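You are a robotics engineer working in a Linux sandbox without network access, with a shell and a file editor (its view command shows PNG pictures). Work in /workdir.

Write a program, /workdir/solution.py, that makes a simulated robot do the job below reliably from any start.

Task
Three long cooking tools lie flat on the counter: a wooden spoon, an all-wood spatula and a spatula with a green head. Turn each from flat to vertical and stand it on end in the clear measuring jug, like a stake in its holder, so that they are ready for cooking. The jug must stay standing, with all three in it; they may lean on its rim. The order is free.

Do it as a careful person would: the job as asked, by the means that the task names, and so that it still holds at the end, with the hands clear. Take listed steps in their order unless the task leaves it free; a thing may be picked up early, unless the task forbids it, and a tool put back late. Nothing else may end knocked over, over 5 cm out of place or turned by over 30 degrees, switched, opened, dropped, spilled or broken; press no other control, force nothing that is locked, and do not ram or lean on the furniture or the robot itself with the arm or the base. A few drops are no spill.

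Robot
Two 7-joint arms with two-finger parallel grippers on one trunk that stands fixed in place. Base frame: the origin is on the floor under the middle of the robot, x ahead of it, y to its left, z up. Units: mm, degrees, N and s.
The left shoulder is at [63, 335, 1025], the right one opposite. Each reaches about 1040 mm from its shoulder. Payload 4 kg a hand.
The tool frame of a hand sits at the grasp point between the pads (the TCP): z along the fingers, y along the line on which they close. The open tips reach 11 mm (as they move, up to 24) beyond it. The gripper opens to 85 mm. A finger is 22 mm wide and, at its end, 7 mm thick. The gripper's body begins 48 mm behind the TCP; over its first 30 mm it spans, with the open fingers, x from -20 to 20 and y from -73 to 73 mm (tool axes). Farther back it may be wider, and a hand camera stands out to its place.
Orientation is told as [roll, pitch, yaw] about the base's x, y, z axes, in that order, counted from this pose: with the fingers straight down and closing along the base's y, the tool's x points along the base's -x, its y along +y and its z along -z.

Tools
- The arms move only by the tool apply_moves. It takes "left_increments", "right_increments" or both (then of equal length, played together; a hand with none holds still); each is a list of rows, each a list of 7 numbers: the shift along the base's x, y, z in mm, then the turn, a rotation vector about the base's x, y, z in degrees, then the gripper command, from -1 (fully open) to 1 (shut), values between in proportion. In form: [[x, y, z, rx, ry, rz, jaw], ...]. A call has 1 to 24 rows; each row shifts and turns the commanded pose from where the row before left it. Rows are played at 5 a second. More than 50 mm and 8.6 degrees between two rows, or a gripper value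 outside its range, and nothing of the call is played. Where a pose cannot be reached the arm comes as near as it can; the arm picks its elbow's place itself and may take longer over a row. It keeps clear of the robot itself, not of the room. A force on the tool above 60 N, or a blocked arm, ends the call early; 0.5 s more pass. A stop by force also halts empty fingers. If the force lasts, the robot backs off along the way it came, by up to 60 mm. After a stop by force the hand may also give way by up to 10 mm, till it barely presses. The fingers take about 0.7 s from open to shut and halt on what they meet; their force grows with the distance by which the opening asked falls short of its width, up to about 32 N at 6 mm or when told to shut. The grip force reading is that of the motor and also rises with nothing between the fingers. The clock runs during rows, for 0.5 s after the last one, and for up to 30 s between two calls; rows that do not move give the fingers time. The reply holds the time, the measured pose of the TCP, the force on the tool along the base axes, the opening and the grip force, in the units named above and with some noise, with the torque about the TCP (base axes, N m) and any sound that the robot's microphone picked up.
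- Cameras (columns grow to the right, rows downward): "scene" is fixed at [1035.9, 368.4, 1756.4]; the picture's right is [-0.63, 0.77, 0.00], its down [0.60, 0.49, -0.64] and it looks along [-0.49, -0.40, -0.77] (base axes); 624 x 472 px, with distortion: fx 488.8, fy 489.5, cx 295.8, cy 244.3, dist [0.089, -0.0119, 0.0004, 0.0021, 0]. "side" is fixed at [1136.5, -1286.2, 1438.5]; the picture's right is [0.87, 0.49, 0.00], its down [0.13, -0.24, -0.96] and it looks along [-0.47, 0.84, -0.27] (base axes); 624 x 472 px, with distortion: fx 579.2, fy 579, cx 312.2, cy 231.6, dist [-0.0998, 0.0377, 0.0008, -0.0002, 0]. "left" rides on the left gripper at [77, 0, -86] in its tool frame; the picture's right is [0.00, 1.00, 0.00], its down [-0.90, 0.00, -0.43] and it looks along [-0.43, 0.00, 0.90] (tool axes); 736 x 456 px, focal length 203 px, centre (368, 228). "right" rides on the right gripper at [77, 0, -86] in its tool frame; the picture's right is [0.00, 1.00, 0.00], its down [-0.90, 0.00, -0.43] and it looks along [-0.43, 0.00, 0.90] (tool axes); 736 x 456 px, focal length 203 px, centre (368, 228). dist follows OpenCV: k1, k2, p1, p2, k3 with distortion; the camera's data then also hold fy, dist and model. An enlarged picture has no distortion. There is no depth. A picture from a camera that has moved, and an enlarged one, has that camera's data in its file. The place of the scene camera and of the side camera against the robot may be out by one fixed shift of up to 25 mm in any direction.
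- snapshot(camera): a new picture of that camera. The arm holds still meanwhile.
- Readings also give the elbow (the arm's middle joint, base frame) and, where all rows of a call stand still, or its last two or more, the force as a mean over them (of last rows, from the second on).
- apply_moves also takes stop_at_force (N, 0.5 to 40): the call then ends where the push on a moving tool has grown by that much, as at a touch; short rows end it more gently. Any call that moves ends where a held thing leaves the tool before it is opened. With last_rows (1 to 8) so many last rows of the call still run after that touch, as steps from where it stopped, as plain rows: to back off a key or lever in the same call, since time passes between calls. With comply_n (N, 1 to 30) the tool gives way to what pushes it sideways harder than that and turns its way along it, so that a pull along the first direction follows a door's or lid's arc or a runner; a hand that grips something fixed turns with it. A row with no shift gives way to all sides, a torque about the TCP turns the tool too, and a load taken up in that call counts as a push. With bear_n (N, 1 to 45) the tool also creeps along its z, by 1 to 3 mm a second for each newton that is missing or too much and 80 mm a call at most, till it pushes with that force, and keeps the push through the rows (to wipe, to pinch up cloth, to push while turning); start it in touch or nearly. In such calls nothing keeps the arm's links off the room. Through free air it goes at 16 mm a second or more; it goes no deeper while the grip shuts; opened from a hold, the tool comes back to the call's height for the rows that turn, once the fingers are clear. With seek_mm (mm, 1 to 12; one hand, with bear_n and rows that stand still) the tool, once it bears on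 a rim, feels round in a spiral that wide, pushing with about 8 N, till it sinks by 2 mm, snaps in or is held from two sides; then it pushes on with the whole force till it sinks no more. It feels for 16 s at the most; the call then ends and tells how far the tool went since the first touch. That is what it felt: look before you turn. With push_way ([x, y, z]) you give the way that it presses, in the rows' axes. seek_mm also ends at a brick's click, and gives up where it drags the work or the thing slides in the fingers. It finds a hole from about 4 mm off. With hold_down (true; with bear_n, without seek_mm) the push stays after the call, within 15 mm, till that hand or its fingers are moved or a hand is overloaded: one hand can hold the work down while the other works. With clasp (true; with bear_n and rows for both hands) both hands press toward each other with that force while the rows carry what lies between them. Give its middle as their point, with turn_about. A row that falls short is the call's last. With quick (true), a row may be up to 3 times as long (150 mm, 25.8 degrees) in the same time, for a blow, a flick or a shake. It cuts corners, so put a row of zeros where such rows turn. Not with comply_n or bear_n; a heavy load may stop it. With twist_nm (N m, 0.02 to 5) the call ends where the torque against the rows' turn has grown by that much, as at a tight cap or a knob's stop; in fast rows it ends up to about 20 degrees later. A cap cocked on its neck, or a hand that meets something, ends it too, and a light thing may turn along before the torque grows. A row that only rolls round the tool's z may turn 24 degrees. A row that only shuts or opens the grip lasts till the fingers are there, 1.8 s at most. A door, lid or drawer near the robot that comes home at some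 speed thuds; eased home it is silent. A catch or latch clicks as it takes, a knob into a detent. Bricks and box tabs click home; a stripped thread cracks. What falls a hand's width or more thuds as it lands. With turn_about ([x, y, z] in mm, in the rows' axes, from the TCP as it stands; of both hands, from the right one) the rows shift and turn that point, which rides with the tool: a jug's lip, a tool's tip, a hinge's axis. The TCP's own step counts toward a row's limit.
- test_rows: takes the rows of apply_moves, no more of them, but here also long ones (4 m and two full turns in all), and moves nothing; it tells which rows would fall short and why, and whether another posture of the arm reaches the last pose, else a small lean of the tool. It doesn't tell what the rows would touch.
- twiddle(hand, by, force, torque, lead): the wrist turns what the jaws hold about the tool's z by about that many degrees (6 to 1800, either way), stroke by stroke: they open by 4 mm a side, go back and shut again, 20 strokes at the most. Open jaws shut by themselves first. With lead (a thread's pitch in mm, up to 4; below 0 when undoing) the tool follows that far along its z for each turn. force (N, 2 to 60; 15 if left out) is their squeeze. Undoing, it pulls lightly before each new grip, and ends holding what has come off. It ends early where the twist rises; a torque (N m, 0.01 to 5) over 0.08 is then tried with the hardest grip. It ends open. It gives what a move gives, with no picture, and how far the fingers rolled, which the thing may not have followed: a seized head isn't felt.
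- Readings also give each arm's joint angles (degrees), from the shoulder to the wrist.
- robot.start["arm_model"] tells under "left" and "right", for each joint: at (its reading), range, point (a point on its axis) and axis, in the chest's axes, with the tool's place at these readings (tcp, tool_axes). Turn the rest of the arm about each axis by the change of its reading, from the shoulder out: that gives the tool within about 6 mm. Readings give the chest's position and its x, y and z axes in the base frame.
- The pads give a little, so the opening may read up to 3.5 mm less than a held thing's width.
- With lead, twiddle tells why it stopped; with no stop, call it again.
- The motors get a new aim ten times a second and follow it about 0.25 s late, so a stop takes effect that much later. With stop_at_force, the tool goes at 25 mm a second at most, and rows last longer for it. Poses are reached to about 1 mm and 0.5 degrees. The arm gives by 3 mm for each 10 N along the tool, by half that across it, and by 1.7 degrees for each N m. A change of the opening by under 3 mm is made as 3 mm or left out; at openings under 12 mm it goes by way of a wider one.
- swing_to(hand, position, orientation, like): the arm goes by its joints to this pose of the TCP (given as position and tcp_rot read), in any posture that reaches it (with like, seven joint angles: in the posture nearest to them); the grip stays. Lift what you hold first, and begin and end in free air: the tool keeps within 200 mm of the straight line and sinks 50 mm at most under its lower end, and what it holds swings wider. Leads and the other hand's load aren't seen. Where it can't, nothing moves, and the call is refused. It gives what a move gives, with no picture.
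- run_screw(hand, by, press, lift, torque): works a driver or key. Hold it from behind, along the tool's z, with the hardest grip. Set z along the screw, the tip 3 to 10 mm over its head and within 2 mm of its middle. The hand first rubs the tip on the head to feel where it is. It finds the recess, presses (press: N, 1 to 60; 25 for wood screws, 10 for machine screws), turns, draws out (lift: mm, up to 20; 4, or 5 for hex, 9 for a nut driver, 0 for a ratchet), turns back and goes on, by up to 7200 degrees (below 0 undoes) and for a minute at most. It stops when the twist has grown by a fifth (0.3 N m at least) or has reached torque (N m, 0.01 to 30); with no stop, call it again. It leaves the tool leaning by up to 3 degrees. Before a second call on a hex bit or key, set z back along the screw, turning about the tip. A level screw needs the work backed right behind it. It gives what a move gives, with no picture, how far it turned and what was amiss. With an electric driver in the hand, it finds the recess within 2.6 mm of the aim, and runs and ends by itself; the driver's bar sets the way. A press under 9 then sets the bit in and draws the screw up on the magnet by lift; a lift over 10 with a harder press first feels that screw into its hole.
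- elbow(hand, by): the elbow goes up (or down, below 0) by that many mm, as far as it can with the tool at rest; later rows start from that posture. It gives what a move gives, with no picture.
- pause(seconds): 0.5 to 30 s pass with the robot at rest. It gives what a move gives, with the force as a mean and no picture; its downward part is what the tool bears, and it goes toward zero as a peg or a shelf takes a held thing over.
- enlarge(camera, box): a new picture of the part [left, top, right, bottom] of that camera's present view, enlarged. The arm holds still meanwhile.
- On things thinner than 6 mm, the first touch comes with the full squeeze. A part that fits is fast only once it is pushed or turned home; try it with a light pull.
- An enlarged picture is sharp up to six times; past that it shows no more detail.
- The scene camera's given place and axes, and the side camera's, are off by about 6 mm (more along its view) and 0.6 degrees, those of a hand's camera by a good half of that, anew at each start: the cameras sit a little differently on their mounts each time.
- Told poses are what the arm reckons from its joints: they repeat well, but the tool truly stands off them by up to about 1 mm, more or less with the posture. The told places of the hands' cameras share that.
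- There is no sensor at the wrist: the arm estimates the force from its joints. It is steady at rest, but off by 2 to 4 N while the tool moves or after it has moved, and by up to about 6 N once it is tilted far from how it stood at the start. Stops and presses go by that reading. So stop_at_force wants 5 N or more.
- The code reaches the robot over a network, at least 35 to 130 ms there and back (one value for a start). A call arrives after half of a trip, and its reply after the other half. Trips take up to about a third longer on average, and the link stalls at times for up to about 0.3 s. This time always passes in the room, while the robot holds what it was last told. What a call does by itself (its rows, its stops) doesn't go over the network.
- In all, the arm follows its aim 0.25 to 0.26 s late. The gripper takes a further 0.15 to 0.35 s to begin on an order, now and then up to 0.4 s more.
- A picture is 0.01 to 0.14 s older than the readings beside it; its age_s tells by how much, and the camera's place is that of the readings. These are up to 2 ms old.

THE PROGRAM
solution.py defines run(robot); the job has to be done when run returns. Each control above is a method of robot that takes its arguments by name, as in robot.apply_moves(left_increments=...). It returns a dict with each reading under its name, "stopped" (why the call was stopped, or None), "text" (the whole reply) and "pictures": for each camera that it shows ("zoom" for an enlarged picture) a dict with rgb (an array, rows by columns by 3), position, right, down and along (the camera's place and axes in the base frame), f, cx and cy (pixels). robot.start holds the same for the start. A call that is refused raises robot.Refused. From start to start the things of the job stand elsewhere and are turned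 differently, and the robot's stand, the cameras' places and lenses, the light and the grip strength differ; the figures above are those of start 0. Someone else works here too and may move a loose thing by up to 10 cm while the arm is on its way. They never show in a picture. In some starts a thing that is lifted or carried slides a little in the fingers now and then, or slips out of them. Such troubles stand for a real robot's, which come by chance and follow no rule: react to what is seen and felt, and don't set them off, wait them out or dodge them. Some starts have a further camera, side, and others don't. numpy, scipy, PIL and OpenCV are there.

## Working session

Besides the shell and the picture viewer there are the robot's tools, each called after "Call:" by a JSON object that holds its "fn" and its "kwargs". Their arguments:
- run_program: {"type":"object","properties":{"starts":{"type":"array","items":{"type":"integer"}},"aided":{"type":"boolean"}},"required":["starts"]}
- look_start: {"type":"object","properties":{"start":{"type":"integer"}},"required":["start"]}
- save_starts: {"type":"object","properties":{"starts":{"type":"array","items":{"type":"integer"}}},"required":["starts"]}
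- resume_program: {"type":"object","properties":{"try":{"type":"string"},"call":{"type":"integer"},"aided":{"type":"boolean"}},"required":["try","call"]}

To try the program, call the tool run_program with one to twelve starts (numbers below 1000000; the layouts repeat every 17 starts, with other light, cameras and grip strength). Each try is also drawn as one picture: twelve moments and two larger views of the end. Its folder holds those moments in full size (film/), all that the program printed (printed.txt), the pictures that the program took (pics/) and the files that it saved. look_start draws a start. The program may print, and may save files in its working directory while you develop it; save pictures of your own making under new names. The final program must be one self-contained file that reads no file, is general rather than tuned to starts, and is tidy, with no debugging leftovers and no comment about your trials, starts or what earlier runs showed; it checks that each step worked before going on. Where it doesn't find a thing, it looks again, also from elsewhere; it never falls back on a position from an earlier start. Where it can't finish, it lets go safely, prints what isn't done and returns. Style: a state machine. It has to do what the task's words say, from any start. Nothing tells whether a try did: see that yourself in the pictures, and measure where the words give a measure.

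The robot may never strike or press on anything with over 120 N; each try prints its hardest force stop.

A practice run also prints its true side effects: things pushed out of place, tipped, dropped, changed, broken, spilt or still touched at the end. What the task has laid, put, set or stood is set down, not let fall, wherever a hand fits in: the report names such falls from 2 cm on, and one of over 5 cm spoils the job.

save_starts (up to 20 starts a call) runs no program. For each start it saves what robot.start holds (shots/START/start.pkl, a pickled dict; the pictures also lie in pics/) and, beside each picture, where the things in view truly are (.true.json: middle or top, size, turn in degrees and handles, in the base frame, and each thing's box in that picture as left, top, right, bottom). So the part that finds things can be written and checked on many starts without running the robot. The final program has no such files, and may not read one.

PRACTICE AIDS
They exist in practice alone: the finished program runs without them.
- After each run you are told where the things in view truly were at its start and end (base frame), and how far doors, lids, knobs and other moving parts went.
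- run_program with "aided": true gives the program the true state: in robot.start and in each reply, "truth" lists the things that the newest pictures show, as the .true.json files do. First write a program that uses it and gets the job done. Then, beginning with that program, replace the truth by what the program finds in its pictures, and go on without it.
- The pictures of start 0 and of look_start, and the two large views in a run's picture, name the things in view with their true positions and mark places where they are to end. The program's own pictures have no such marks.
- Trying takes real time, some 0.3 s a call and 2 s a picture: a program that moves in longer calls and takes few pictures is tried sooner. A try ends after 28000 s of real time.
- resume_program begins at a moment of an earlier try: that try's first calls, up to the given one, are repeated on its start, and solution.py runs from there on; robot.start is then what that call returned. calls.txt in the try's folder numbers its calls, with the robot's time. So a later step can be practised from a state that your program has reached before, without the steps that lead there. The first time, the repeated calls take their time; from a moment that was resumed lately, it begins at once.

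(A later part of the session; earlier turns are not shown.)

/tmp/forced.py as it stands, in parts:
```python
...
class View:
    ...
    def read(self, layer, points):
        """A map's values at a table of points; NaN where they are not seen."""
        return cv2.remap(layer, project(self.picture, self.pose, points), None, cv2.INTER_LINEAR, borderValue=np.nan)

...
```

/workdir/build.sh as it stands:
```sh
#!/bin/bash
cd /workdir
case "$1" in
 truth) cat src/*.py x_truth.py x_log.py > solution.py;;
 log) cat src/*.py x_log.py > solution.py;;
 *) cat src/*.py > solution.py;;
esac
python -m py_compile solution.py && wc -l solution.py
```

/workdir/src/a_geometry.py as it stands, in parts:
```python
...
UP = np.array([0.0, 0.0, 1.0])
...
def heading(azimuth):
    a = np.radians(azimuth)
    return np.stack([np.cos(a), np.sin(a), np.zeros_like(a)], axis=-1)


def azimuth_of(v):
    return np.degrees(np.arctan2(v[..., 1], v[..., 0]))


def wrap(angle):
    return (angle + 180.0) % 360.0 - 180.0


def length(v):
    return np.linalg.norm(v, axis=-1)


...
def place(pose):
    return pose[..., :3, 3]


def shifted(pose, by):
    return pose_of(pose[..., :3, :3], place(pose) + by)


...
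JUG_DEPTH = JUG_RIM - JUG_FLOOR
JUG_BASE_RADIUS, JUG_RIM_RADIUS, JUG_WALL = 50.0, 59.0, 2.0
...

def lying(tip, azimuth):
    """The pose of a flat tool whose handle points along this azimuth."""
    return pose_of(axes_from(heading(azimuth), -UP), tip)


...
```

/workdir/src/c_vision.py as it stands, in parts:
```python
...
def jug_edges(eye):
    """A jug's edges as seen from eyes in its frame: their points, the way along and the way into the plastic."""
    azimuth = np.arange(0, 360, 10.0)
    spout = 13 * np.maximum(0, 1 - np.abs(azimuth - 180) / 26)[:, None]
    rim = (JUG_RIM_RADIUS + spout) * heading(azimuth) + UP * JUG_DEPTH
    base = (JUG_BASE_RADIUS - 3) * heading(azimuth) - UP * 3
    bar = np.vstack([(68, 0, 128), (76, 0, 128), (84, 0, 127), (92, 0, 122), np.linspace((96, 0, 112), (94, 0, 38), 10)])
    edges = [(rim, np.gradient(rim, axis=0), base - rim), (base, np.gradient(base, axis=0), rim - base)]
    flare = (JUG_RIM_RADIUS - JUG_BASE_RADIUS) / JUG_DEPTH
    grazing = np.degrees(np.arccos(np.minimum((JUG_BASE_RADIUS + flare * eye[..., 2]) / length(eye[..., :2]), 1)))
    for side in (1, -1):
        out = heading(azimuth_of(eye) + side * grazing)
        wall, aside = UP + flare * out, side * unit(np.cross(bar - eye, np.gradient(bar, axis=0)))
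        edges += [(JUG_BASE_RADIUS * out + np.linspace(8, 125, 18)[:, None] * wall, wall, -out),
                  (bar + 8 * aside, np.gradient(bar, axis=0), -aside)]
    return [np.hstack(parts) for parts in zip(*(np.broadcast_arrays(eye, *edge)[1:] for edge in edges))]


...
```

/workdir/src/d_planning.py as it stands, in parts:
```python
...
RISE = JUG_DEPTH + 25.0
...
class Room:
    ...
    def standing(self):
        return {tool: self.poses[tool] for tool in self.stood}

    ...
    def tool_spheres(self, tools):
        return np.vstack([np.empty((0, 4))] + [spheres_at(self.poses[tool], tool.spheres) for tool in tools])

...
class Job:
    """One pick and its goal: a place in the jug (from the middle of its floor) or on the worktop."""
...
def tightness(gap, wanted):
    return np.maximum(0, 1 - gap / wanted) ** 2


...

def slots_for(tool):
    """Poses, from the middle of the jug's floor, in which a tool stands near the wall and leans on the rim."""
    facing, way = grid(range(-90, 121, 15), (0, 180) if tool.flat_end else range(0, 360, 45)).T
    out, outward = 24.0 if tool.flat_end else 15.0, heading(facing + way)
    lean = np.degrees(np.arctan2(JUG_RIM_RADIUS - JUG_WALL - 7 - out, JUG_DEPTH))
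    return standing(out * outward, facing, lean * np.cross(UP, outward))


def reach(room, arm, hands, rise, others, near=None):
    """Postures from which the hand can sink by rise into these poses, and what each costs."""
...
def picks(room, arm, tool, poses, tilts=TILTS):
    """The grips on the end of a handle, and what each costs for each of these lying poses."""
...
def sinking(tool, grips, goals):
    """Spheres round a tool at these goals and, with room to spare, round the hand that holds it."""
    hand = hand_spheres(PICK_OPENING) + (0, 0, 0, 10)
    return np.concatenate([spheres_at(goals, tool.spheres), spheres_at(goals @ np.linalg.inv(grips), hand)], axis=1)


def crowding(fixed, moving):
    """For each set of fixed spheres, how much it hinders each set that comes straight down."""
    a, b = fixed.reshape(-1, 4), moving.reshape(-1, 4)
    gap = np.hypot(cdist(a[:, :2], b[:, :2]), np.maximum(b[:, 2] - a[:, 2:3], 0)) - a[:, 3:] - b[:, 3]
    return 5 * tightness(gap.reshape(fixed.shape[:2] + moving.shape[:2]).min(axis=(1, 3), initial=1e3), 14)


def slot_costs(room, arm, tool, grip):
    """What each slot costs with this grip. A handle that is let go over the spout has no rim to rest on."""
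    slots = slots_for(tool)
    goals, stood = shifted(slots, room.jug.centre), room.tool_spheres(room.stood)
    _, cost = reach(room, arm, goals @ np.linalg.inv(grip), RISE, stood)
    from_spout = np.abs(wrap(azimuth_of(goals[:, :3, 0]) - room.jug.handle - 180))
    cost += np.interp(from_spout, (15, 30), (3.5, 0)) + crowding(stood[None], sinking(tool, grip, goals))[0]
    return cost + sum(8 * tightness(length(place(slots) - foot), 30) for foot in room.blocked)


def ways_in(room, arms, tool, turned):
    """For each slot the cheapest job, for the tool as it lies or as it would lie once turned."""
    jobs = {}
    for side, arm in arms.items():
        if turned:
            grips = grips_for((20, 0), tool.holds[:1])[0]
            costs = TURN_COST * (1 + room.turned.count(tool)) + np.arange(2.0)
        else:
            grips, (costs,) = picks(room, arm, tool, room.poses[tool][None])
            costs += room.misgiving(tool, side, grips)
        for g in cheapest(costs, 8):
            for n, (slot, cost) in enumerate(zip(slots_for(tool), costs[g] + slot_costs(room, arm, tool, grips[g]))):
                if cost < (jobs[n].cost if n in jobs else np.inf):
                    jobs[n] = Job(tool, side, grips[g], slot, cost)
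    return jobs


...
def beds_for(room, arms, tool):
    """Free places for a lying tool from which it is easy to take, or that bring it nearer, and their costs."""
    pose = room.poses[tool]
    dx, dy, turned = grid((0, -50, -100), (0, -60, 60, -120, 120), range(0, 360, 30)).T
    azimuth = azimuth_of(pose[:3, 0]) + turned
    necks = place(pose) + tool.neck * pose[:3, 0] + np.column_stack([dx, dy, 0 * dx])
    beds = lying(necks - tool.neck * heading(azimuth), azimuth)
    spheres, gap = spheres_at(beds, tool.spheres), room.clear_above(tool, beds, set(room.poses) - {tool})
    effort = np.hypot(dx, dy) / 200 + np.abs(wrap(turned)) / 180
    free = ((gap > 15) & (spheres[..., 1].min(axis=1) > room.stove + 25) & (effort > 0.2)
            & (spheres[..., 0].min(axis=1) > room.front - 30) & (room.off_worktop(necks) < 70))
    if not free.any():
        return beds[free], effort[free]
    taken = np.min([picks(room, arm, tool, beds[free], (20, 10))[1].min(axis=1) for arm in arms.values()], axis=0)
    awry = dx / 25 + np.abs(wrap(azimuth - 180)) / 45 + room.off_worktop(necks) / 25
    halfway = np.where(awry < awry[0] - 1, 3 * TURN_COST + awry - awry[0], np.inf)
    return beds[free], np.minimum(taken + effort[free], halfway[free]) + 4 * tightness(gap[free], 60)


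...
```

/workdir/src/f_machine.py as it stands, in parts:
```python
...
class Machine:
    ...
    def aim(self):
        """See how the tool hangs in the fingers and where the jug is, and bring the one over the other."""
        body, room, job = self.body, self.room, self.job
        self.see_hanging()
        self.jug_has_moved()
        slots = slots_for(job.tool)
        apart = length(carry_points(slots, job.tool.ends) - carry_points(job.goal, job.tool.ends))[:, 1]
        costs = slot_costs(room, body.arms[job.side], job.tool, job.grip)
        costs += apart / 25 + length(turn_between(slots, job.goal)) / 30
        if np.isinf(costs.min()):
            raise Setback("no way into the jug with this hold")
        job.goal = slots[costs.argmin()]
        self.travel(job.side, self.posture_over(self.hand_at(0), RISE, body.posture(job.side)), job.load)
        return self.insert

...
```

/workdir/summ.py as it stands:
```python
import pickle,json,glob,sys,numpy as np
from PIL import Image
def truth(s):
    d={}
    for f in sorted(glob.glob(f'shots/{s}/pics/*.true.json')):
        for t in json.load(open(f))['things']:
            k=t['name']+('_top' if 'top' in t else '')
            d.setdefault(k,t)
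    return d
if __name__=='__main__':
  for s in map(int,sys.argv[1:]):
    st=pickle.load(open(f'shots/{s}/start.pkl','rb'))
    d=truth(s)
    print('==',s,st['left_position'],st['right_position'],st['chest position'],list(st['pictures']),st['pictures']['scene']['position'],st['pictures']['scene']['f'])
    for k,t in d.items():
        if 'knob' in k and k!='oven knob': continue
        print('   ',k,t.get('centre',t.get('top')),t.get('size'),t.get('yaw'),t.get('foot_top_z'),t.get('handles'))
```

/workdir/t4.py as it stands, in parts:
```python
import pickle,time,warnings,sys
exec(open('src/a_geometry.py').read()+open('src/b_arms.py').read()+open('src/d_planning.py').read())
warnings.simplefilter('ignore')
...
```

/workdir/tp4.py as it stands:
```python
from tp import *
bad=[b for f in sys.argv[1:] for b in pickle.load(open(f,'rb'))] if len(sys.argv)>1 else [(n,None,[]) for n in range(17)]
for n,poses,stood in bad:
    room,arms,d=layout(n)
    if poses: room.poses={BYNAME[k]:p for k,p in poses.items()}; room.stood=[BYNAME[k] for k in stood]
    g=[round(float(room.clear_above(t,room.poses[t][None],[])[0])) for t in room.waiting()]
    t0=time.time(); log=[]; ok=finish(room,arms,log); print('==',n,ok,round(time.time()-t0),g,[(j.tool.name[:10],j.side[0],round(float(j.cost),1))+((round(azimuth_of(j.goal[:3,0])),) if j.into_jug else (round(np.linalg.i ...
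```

Call:
{"fn": "run_program", "kwargs": {"starts": [6,9,30,15], "aided": true}}

```text
start 6: the program ran to its end; ended at 321 s after 174 calls; force stops 0; side effects: none; picture: runs/014_start6/film.png
truly, at the start (base frame, mm): wooden spoon middle [761.0, -197.0, 923.0], turned 168.0 degrees; measuring jug top [665.0, 189.0, 919.0], turned 32.0 degrees; wooden spatula middle [716.0, -60.0, 921.0], turned 0.0 degrees; silicone spatula middle [735.0, 41.0, 921.0], turned -4.0 degrees; measuring jug middle [677.0, 197.0, 987.0], turned 32.0 degrees; rear left burner knob middle [505.0, -385.0, 837.0], turned to 0.0 degrees (shut 0.0, open 180.0)
truly, at the end (base frame, mm): wooden spoon middle [623.0, 217.0, 1065.0], turned -39.0 degrees; measuring jug top [662.0, 183.0, 919.0], turned 37.0 degrees; wooden spatula middle [665.0, 132.0, 1065.0], turned 89.0 degrees; silicone spatula middle [696.0, 219.0, 1050.0], turned -133.0 degrees; measuring jug middle [674.0, 192.0, 987.0], turned 37.0 degrees
truly, parts that move: rear left burner knob turns from 0 (shut) to 180 (open) degrees: 0 at the start, 0 to 0 on the way, 0 at the end; utensil drawer slides from 0 (shut) to 360 (open) mm: 0 at the start, 0 to 0 on the way, 0 at the end; front left burner knob turns from 0 (shut) to 180 (open) degrees: 0 at the start, 0 to 0 on the way, 0 at the end
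green spatula left a=20 g=240 facing=45 lean=45 cost=0.2  
wooden spatula right a=20 g=251 facing=90 lean=-90 cost=0.2  
wooden spoon right a=-0 g=100 facing=-180 lean=-71 cost=1.6 TURN ROLL
moved
wooden spoon right a=-20 g=92 facing=-180 lean=136 cost=2.6 TURN ROLL
wooden spoon right a=30 g=262 facing=45 lean=135 cost=0.3  
All three tools stand in the jug.
t 321.1

start 9: the program ran to its end; ended at 431 s after 219 calls; force stops 0; side effects: none; picture: runs/014_start9/film.png
truly, at the start (base frame, mm): wooden spoon middle [753.0, -120.0, 923.0], turned 0.0 degrees; measuring jug top [741.0, 289.0, 919.0], turned 51.0 degrees; wooden spatula middle [714.0, -27.0, 921.0], turned 175.0 degrees; silicone spatula middle [753.0, 100.0, 921.0], turned 0.0 degrees; measuring jug middle [750.0, 300.0, 987.0], turned 51.0 degrees; rear left burner knob middle [455.0, -335.0, 837.0], turned to 0.0 degrees (shut 0.0, open 180.0)
truly, at the end (base frame, mm): wooden spoon middle [736.0, 235.0, 1065.0], turned 87.0 degrees; measuring jug top [738.0, 287.0, 919.0], turned 50.0 degrees; wooden spatula middle [694.0, 313.0, 1066.0], turned -28.0 degrees; silicone spatula middle [783.0, 310.0, 1050.0], turned -146.0 degrees; measuring jug middle [748.0, 298.0, 987.0], turned 50.0 degrees
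truly, parts that move: rear left burner knob turns from 0 (shut) to 180 (open) degrees: 0 at the start, 0 to 0 on the way, 0 at the end; utensil drawer slides from 0 (shut) to 360 (open) mm: 0 at the start, 0 to 0 on the way, 0 at the end; front left burner knob turns from 0 (shut) to 180 (open) degrees: 0 at the start, 0 to 0 on the way, 0 at the end
green spatula left a=20 g=240 facing=30 lean=30 cost=0.1  
Setback in carry: the tool slipped out of the fingers
green spatula left a=10 g=236 facing=30 lean=30 cost=1.1  
Setback in carry: the tool slipped out of the fingers
green spatula left a=-0 g=232 facing=30 lean=30 cost=2.0  
wooden spatula right a=-20 g=90 facing=-180 lean=114 cost=2.2 TURN ROLL
wooden spatula left a=20 g=251 facing=-30 lean=150 cost=0.7  
wooden spoon right a=10 g=254 facing=44 lean=-90 cost=0.9  
All three tools stand in the jug.
t 430.5

start 30: the program ran to its end; ended at 383 s after 208 calls; force stops 0; side effects: none; picture: runs/014_start30/film.png
truly, at the start (base frame, mm): wooden spoon middle [789.0, -208.0, 923.0], turned -3.0 degrees; measuring jug top [795.0, 196.0, 919.0], turned 177.0 degrees; wooden spatula middle [760.0, -91.0, 921.0], turned 0.0 degrees; silicone spatula middle [738.0, 34.0, 921.0], turned 176.0 degrees; rear left burner knob middle [505.0, -385.0, 837.0], turned to 0.0 degrees (shut 0.0, open 180.0)
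truly, at the end (base frame, mm): wooden spoon middle [847.0, 193.0, 1051.0], turned -160.0 degrees; measuring jug top [793.0, 192.0, 919.0], turned -179.0 degrees; wooden spatula middle [760.0, 153.0, 1067.0], turned 49.0 degrees; silicone spatula middle [745.0, 197.0, 1049.0], turned -4.0 degrees; measuring jug middle [779.0, 192.0, 987.0], turned -179.0 degrees
truly, parts that move: rear left burner knob turns from 0 (shut) to 180 (open) degrees: 0 at the start, 0 to 0 on the way, 0 at the end; front left burner knob turns from 0 (shut) to 180 (open) degrees: 0 at the start, 0 to 0 on the way, 0 at the end; utensil drawer slides from 0 (shut) to 360 (open) mm: 0 at the start, 0 to 0 on the way, 0 at the end
wooden spoon right a=10 g=254 facing=45 lean=-45 cost=0.9  
wooden spatula right a=10 g=247 facing=45 lean=-135 cost=0.6  
green spatula left a=-20 g=105 facing=-180 lean=-94 cost=1.8 TURN ROLL
Setback in grasp: the fingers shut to 0 mm, which is no handle
green spatula right a=-10 g=109 facing=-180 lean=-97 cost=2.0 TURN ROLL
green spatula right a=-0 g=113 facing=-180 lean=-95 cost=0.8 TURN ROLL
green spatula right a=20 g=240 facing=0 lean=180 cost=19.4  
All three tools stand in the jug.
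t 382.7

start 15: the program ran to its end; ended at 332 s after 190 calls; force stops 0; side effects: none; picture: runs/014_start15/film.png
truly, at the start (base frame, mm): wooden spoon middle [644.0, -260.0, 923.0], turned -173.0 degrees; measuring jug top [721.0, 149.0, 919.0], turned -4.0 degrees; wooden spatula middle [673.0, -136.0, 921.0], turned -179.0 degrees; silicone spatula middle [642.0, 1.0, 921.0], turned -161.0 degrees; measuring jug middle [736.0, 148.0, 987.0], turned -4.0 degrees
truly, at the end (base frame, mm): wooden spoon middle [686.0, 193.0, 1065.0], turned -41.0 degrees; measuring jug top [719.0, 152.0, 919.0], turned -6.0 degrees; wooden spatula middle [708.0, 102.0, 1065.0], turned 75.0 degrees; silicone spatula middle [767.0, 167.0, 1050.0], turned -170.0 degrees; measuring jug middle [733.0, 151.0, 987.0], turned -6.0 degrees; oil pourer middle [891.0, -125.0, 1189.0], turned 12.0 degrees; oil pourer middle [902.0, -197.0, 1189.0], turned 12.0 degrees
truly, parts that move: utensil drawer slides from 0 (shut) to 360 (open) mm: 0 at the start, 0 to 0 on the way, 0 at the end; rear left burner knob turns from 0 (shut) to 180 (open) degrees: 0 at the start, 0 to 0 on the way, 0 at the end; front left burner knob turns from 0 (shut) to 180 (open) degrees: 0 at the start, 0 to 0 on the way, 0 at the end
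green spatula left a=-180 g=113 facing=-180 lean=139 cost=1.5 TURN ROLL
moved
green spatula left a=-170 g=109 facing=-180 lean=109 cost=1.9 TURN ROLL
green spatula left a=20 g=240 facing=15 lean=15 cost=0.4  
wooden spatula right a=-10 g=216 facing=75 lean=-105 cost=4.3  
wooden spoon right a=-10 g=246 facing=45 lean=135 cost=1.4  
All three tools stand in the jug.
t 332.2
```

```bash
cd /workdir; python - <<'E'
p='src/d_planning.py'; s=open(p).read()
s=s.replace('''    taken = np.min([picks(room, arm, tool, beds[free], (20, 10))[1].min(axis=1) for arm in arms.values()], axis=0)
''','''    taken = np.inf
    for arm in arms.values():
        grips, costs = picks(room, arm, tool, beds[free], (20, 10))
        taken = np.minimum(taken, (costs + [slot_costs(room, arm, tool, grip).min() for grip in grips]).min(axis=1))
''')
open(p,'w').write(s)
E
(python tp4.py > /tmp/a.txt & python tp4.py /tmp/bad0.pkl bad_a.pkl > /tmp/b.txt; wait); cat /tmp/a.txt /tmp/b.txt | sed 's/wooden //g; s/green spat/green/g'
```

```text
== 0 True 8 [39, 24, 115] [('green', 'l', 0.1, -15), ('spa', 'r', 0.3, -150), ('spo', 'r', 3.9, 90)]
== 1 True 9 [67, 41, 23] [('spa', 'r', 2.6, 45), ('green', 'r', 0.3, -90), ('spo', 'r', 1.4, 150)]
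== 2 True 7 [57, 65, 43] [('spa', 'r', 4.9, 30), ('green', 'l', 1.8, 150), ('spo', 'r', 0.9, -90)]
== 3 True 9 [95, 108, 24] [('spa', 'r', 1.2, 75), ('green', 'l', 0.2, -135), ('spo', 'r', 0.6, -30)]
== 4 True 8 [42, 46, 23] [('green', 'l', 0.1, 15), ('spa', 'r', 0.3, -120), ('spo', 'r', 0.9, 120)]
== 5 True 9 [23, 25, 24] [('green', 'l', 0.1, 15), ('spa', 'r', 0.2, -120), ('spo', 'r', 0.6, 120)]
== 6 True 10 [62, 67, 25] [('green', 'l', 0.2, 45), ('spa', 'r', 0.3, -90), ('spo', 'r', 4.7, 96, -10, 108), ('spo', 'r', 1.8, 150)]
== 7 True 10 [40, 25, 24] [('green', 'l', 0.1, 0), ('spa', 'r', 0.2, -150), ('spo', 'r', 0.9, 105)]
== 8 True 8 [64, 44, 43] [('green', 'l', 1.4, 0), ('spa', 'r', 0.2, -135), ('spo', 'r', 1.2, 105)]
== 9 True 6 [40, 64, 24] [('green', 'l', 0.1, 30), ('spo', 'r', 0.8, -75), ('spa', 'r', 3.8, 90, -20, 85), ('spa', 'l', 2.9, 165)]
== 10 True 8 [32, 24, 41] [('green', 'l', 0.5, 30), ('spa', 'r', 0.3, -105), ('spo', 'r', 0.2, 135)]
== 11 True 6 [108, 44, 43] [('green', 'l', 1.9, 0), ('spa', 'r', 0.3, -135), ('spo', 'r', 2.3, 120)]
== 12 True 8 [78, 63, 25] [('green', 'l', 0.1, 0), ('spa', 'r', 0.1, -135), ('spo', 'r', 3.2, 105)]
== 13 True 8 [91, 54, 23] [('spo', 'r', 0.9, -45), ('spa', 'r', 0.8, -135), ('green', 'r', 13.8, 105, -20, 86), ('green', 'l', 9.5, 199, 140, 116), ('green', 'l', 3.2, 105)]
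== 14 True 7 [63, 61, 24] [('green', 'l', 0.3, 0), ('spa', 'r', 0.3, -135), ('spo', 'r', 0.7, 105)]
== 15 True 11 [51, 24, 54] [('green', 'r', 1.6, 109, -10, 109), ('green', 'l', 0.5, 15), ('spa', 'r', 4.5, -120), ('spo', 'r', 1.9, 120)]
== 16 True 6 [93, 74, 23] [('green', 'l', 0.1, -15), ('spa', 'r', 3.7, -150), ('spo', 'r', 1.5, 105)]
== 0 True 8 [17, 24, 115] [('spa', 'r', 0.3, -135), ('spo', 'r', 3.9, -15), ('green', 'l', 17.9, 121, 160, 174), ('green', 'l', 0.7, 105)]
== 10 True 9 [-39, 24, 41] [('spa', 'l', 0.9, 30), ('spo', 'r', 0.2, -75), ('green', 'l', 18.2, 236, 160, 173), ('green', 'l', 0.4, 180)]
== 0 True 8 [46, 24, 115] [('green', 'l', 5.0, -15), ('spa', 'r', 0.3, -150), ('spo', 'r', 3.9, 90)]
== 0 True 7 [24, 24, 115] [('spa', 'r', 0.3, -135), ('spo', 'r', 3.9, -15), ('green', 'l', 16.1, 125, 150, 180), ('green', 'l', 0.7, 105)]
== 6 True 3 [26] [('spo', 'r', 6.3, 96, -10, 108), ('spo', 'r', 3.4, 105)]
== 8 True 10 [16, 44, 43] [('spa', 'l', 2.1, 0), ('green', 'r', 1.9, 96, -40, 82), ('green', 'l', 0.6, -135), ('spo', 'r', 1.1, 120)]
== 12 True 9 [18, 63, 25] [('spa', 'r', 0.3, 15), ('spo', 'r', 2.9, 120), ('green', 'r', 7.8, 269, 140, 180), ('green', 'l', 0.4, -135)]
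== 7 True 15 [-53, 25, 24] [('green', 'r', 2.5, 144, 160, -150), ('green', 'l', 0.4, 0), ('spa', 'r', 0.2, -150), ('spo', 'r', 0.9, 105)]
== 13 True 8 [91, -25, 23] [('spo', 'r', 0.9, -45), ('spa', 'r', 1.1, -135), ('green', 'r', 13.8, 105, -20, 86), ('green', 'l', 9.5, 199, 140, 116), ('green', 'l', 3.2, 105)]
== 13 True 2 [83] [('green', 'r', 5.1, 199, 140, -124), ('green', 'r', 0.9, 180)]
== 13 True 3 [5] [('green', 'l', 6.1, 143, -40, -94), ('green', 'r', 1.5, 180)]
== 15 True 9 [17, 24, 54] [('spa', 'r', 5.0, 30), ('spo', 'r', 1.9, 135), ('green', 'l', 6.5, 264, 30, 139), ('green', 'r', 0.3, -105)]
```

```bash
cd /workdir; python - <<'E'
p='src/a_geometry.py'; s=open(p).read()
s=s.replace('''def lying(tip, azimuth):''','''def spout(azimuth):
    """How far the rim of the jug bulges out at these azimuths from its handle."""
    return 12 * np.maximum(0, 1 - np.abs(wrap(azimuth - 180)) / 26)


def lying(tip, azimuth):''')
open(p,'w').write(s)
p='src/c_vision.py'; s=open(p).read()
s=s.replace('''    spout = 13 * np.maximum(0, 1 - np.abs(azimuth - 180) / 26)[:, None]
    rim = (JUG_RIM_RADIUS + spout) * heading(azimuth) + UP * JUG_DEPTH
''','''    rim = (JUG_RIM_RADIUS + spout(azimuth))[:, None] * heading(azimuth) + UP * JUG_DEPTH
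''')
s=s.replace('''    bar = np.vstack([(68, 0, 128), (76, 0, 128), (84, 0, 127), (92, 0, 122), np.linspace((96, 0, 112), (94, 0, 38), 10)])
''','''    bar = np.array([(68, 0, 128), (76, 0, 128), (84, 0, 127), (92, 0, 122),
                    *np.linspace((96, 0, 112), (94, 0, 38), 10)])
''')
open(p,'w').write(s)
p='src/d_planning.py'; s=open(p).read()
s=s.replace('def slots_for(tool):','def slots_for(tool, jug):')
s=s.replace('''    lean = np.degrees(np.arctan2(JUG_RIM_RADIUS - JUG_WALL - 7 - out, JUG_DEPTH))
    return standing(out * outward, facing, lean * np.cross(UP, outward))
''','''    rim = JUG_RIM_RADIUS - JUG_WALL + 0.8 * spout(facing + way - jug.handle)
    lean = np.degrees(np.arctan2(rim - 7 - out, JUG_DEPTH))
    return standing(out * outward, facing, lean[:, None] * np.cross(UP, outward))
''')
old=s[s.index('def slot_costs('):s.index('def ways_in(')]
new='''def slot_costs(room, arm, tool, grip):
    """What each slot costs with this grip: more in the spout, where a tool leans far, and where one has stuck."""
    slots = slots_for(tool, room.jug)
    goals, stood = shifted(slots, room.jug.centre), room.tool_spheres(room.stood)
    _, cost = reach(room, arm, goals @ np.linalg.inv(grip), RISE, stood)
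    cost += crowding(stood[None], sinking(tool, grip, goals))[0]
    cost += spout(azimuth_of(slots[:, :3, 0]) - room.jug.handle) / 7
    return cost + sum(8 * tightness(length(place(slots) - foot), 30) for foot in room.blocked)


'''
s=s.replace(old,new)
s=s.replace('''    jobs = {}
    for side, arm in arms.items():
        if turned:''','''    slots, jobs = slots_for(tool, room.jug), {}
    for side, arm in arms.items():
        if turned:''')
s=s.replace('''            for n, (slot, cost) in enumerate(zip(slots_for(tool), costs[g] + slot_costs(room, arm, tool, grips[g]))):
                if cost < (jobs[n].cost if n in jobs else np.inf):
                    jobs[n] = Job(tool, side, grips[g], slot, cost)''','''            for n, cost in enumerate(costs[g] + slot_costs(room, arm, tool, grips[g])):
                if cost < (jobs[n].cost if n in jobs else np.inf):
                    jobs[n] = Job(tool, side, grips[g], slots[n], cost)''')
open(p,'w').write(s)
p='src/f_machine.py'; s=open(p).read()
s=s.replace('slots_for(job.tool)','slots_for(job.tool, room.jug)')
open(p,'w').write(s)
E
grep -n "slots_for" x_*.py mock.py; python tp4.py | sed 's/wooden //g; s/green spat/green/g'
```

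```text
== 0 True 8 [39, 24, 115] [('green', 'l', 0.2, 0), ('spa', 'r', 0.3, -135), ('spo', 'r', 3.9, 105)]
== 1 True 9 [67, 41, 23] [('spa', 'r', 2.6, 45), ('green', 'r', 0.3, -90), ('spo', 'r', 1.4, 150)]
== 2 True 7 [57, 65, 43] [('spa', 'r', 4.9, 30), ('green', 'l', 1.8, 150), ('spo', 'r', 0.9, -90)]
== 3 True 9 [95, 108, 24] [('spa', 'r', 1.2, 75), ('green', 'l', 0.2, -135), ('spo', 'r', 0.6, -30)]
== 4 True 8 [42, 46, 23] [('green', 'l', 0.1, 15), ('spa', 'r', 0.3, -120), ('spo', 'r', 0.9, 120)]
== 5 True 9 [23, 25, 24] [('green', 'l', 0.1, 15), ('spa', 'r', 0.2, -120), ('spo', 'r', 0.6, 120)]
== 6 True 11 [62, 67, 25] [('green', 'l', 0.2, 15), ('spa', 'r', 0.2, -120), ('spo', 'r', 4.6, 96, -10, 108), ('spo', 'r', 1.8, 120)]
== 7 True 11 [40, 25, 24] [('green', 'l', 0.1, 0), ('spa', 'r', 0.2, -150), ('spo', 'r', 0.9, 105)]
== 8 True 9 [64, 44, 43] [('green', 'l', 1.4, 0), ('spa', 'r', 0.2, -135), ('spo', 'r', 1.2, 105)]
== 9 True 7 [40, 64, 24] [('green', 'l', 0.1, 30), ('spo', 'r', 0.8, -75), ('spa', 'r', 3.8, 90, -20, 85), ('spa', 'l', 2.9, 165)]
== 10 True 10 [32, 24, 41] [('green', 'l', 0.3, 30), ('spa', 'r', 0.3, -105), ('spo', 'r', 0.2, 135)]
== 11 True 8 [108, 44, 43] [('green', 'l', 1.9, 0), ('spa', 'r', 0.3, -135), ('spo', 'r', 2.3, 120)]
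== 12 True 9 [78, 63, 25] [('green', 'l', 0.1, 0), ('spa', 'r', 0.1, -135), ('spo', 'r', 3.2, 105)]
== 13 True 8 [91, 54, 23] [('spa', 'l', 2.6, 15), ('spo', 'r', 0.9, -90), ('green', 'l', 2.9, 101, -30, -94), ('green', 'r', 1.4, 180)]
== 14 True 9 [63, 61, 24] [('green', 'l', 0.3, 0), ('spa', 'r', 0.3, -135), ('spo', 'r', 0.7, 105)]
== 15 True 13 [51, 24, 54] [('green', 'r', 1.6, 109, -10, 109), ('green', 'l', 0.5, 15), ('spa', 'r', 4.5, -120), ('spo', 'r', 1.9, 120)]
== 16 True 6 [93, 74, 23] [('green', 'l', 0.1, -15), ('spa', 'r', 3.7, -150), ('spo', 'r', 1.5, 105)]
```

```bash
cd /workdir; python mock.py 13 2>&1 | tail -8; ./build.sh log
```

```text
wooden spatula left a=20 g=228 facing=15 lean=15 cost=2.6  
wooden spoon right a=10 g=254 facing=-0 lean=-90 cost=0.9  
green spatula left a=-30 g=101 facing=-180 lean=-94 cost=2.9 TURN 
green spatula right a=20 g=240 facing=0 lean=180 cost=1.4  
All three tools stand in the jug.
t 260.7
cpu 16
/tmp/mock5593
1404 solution.py
```

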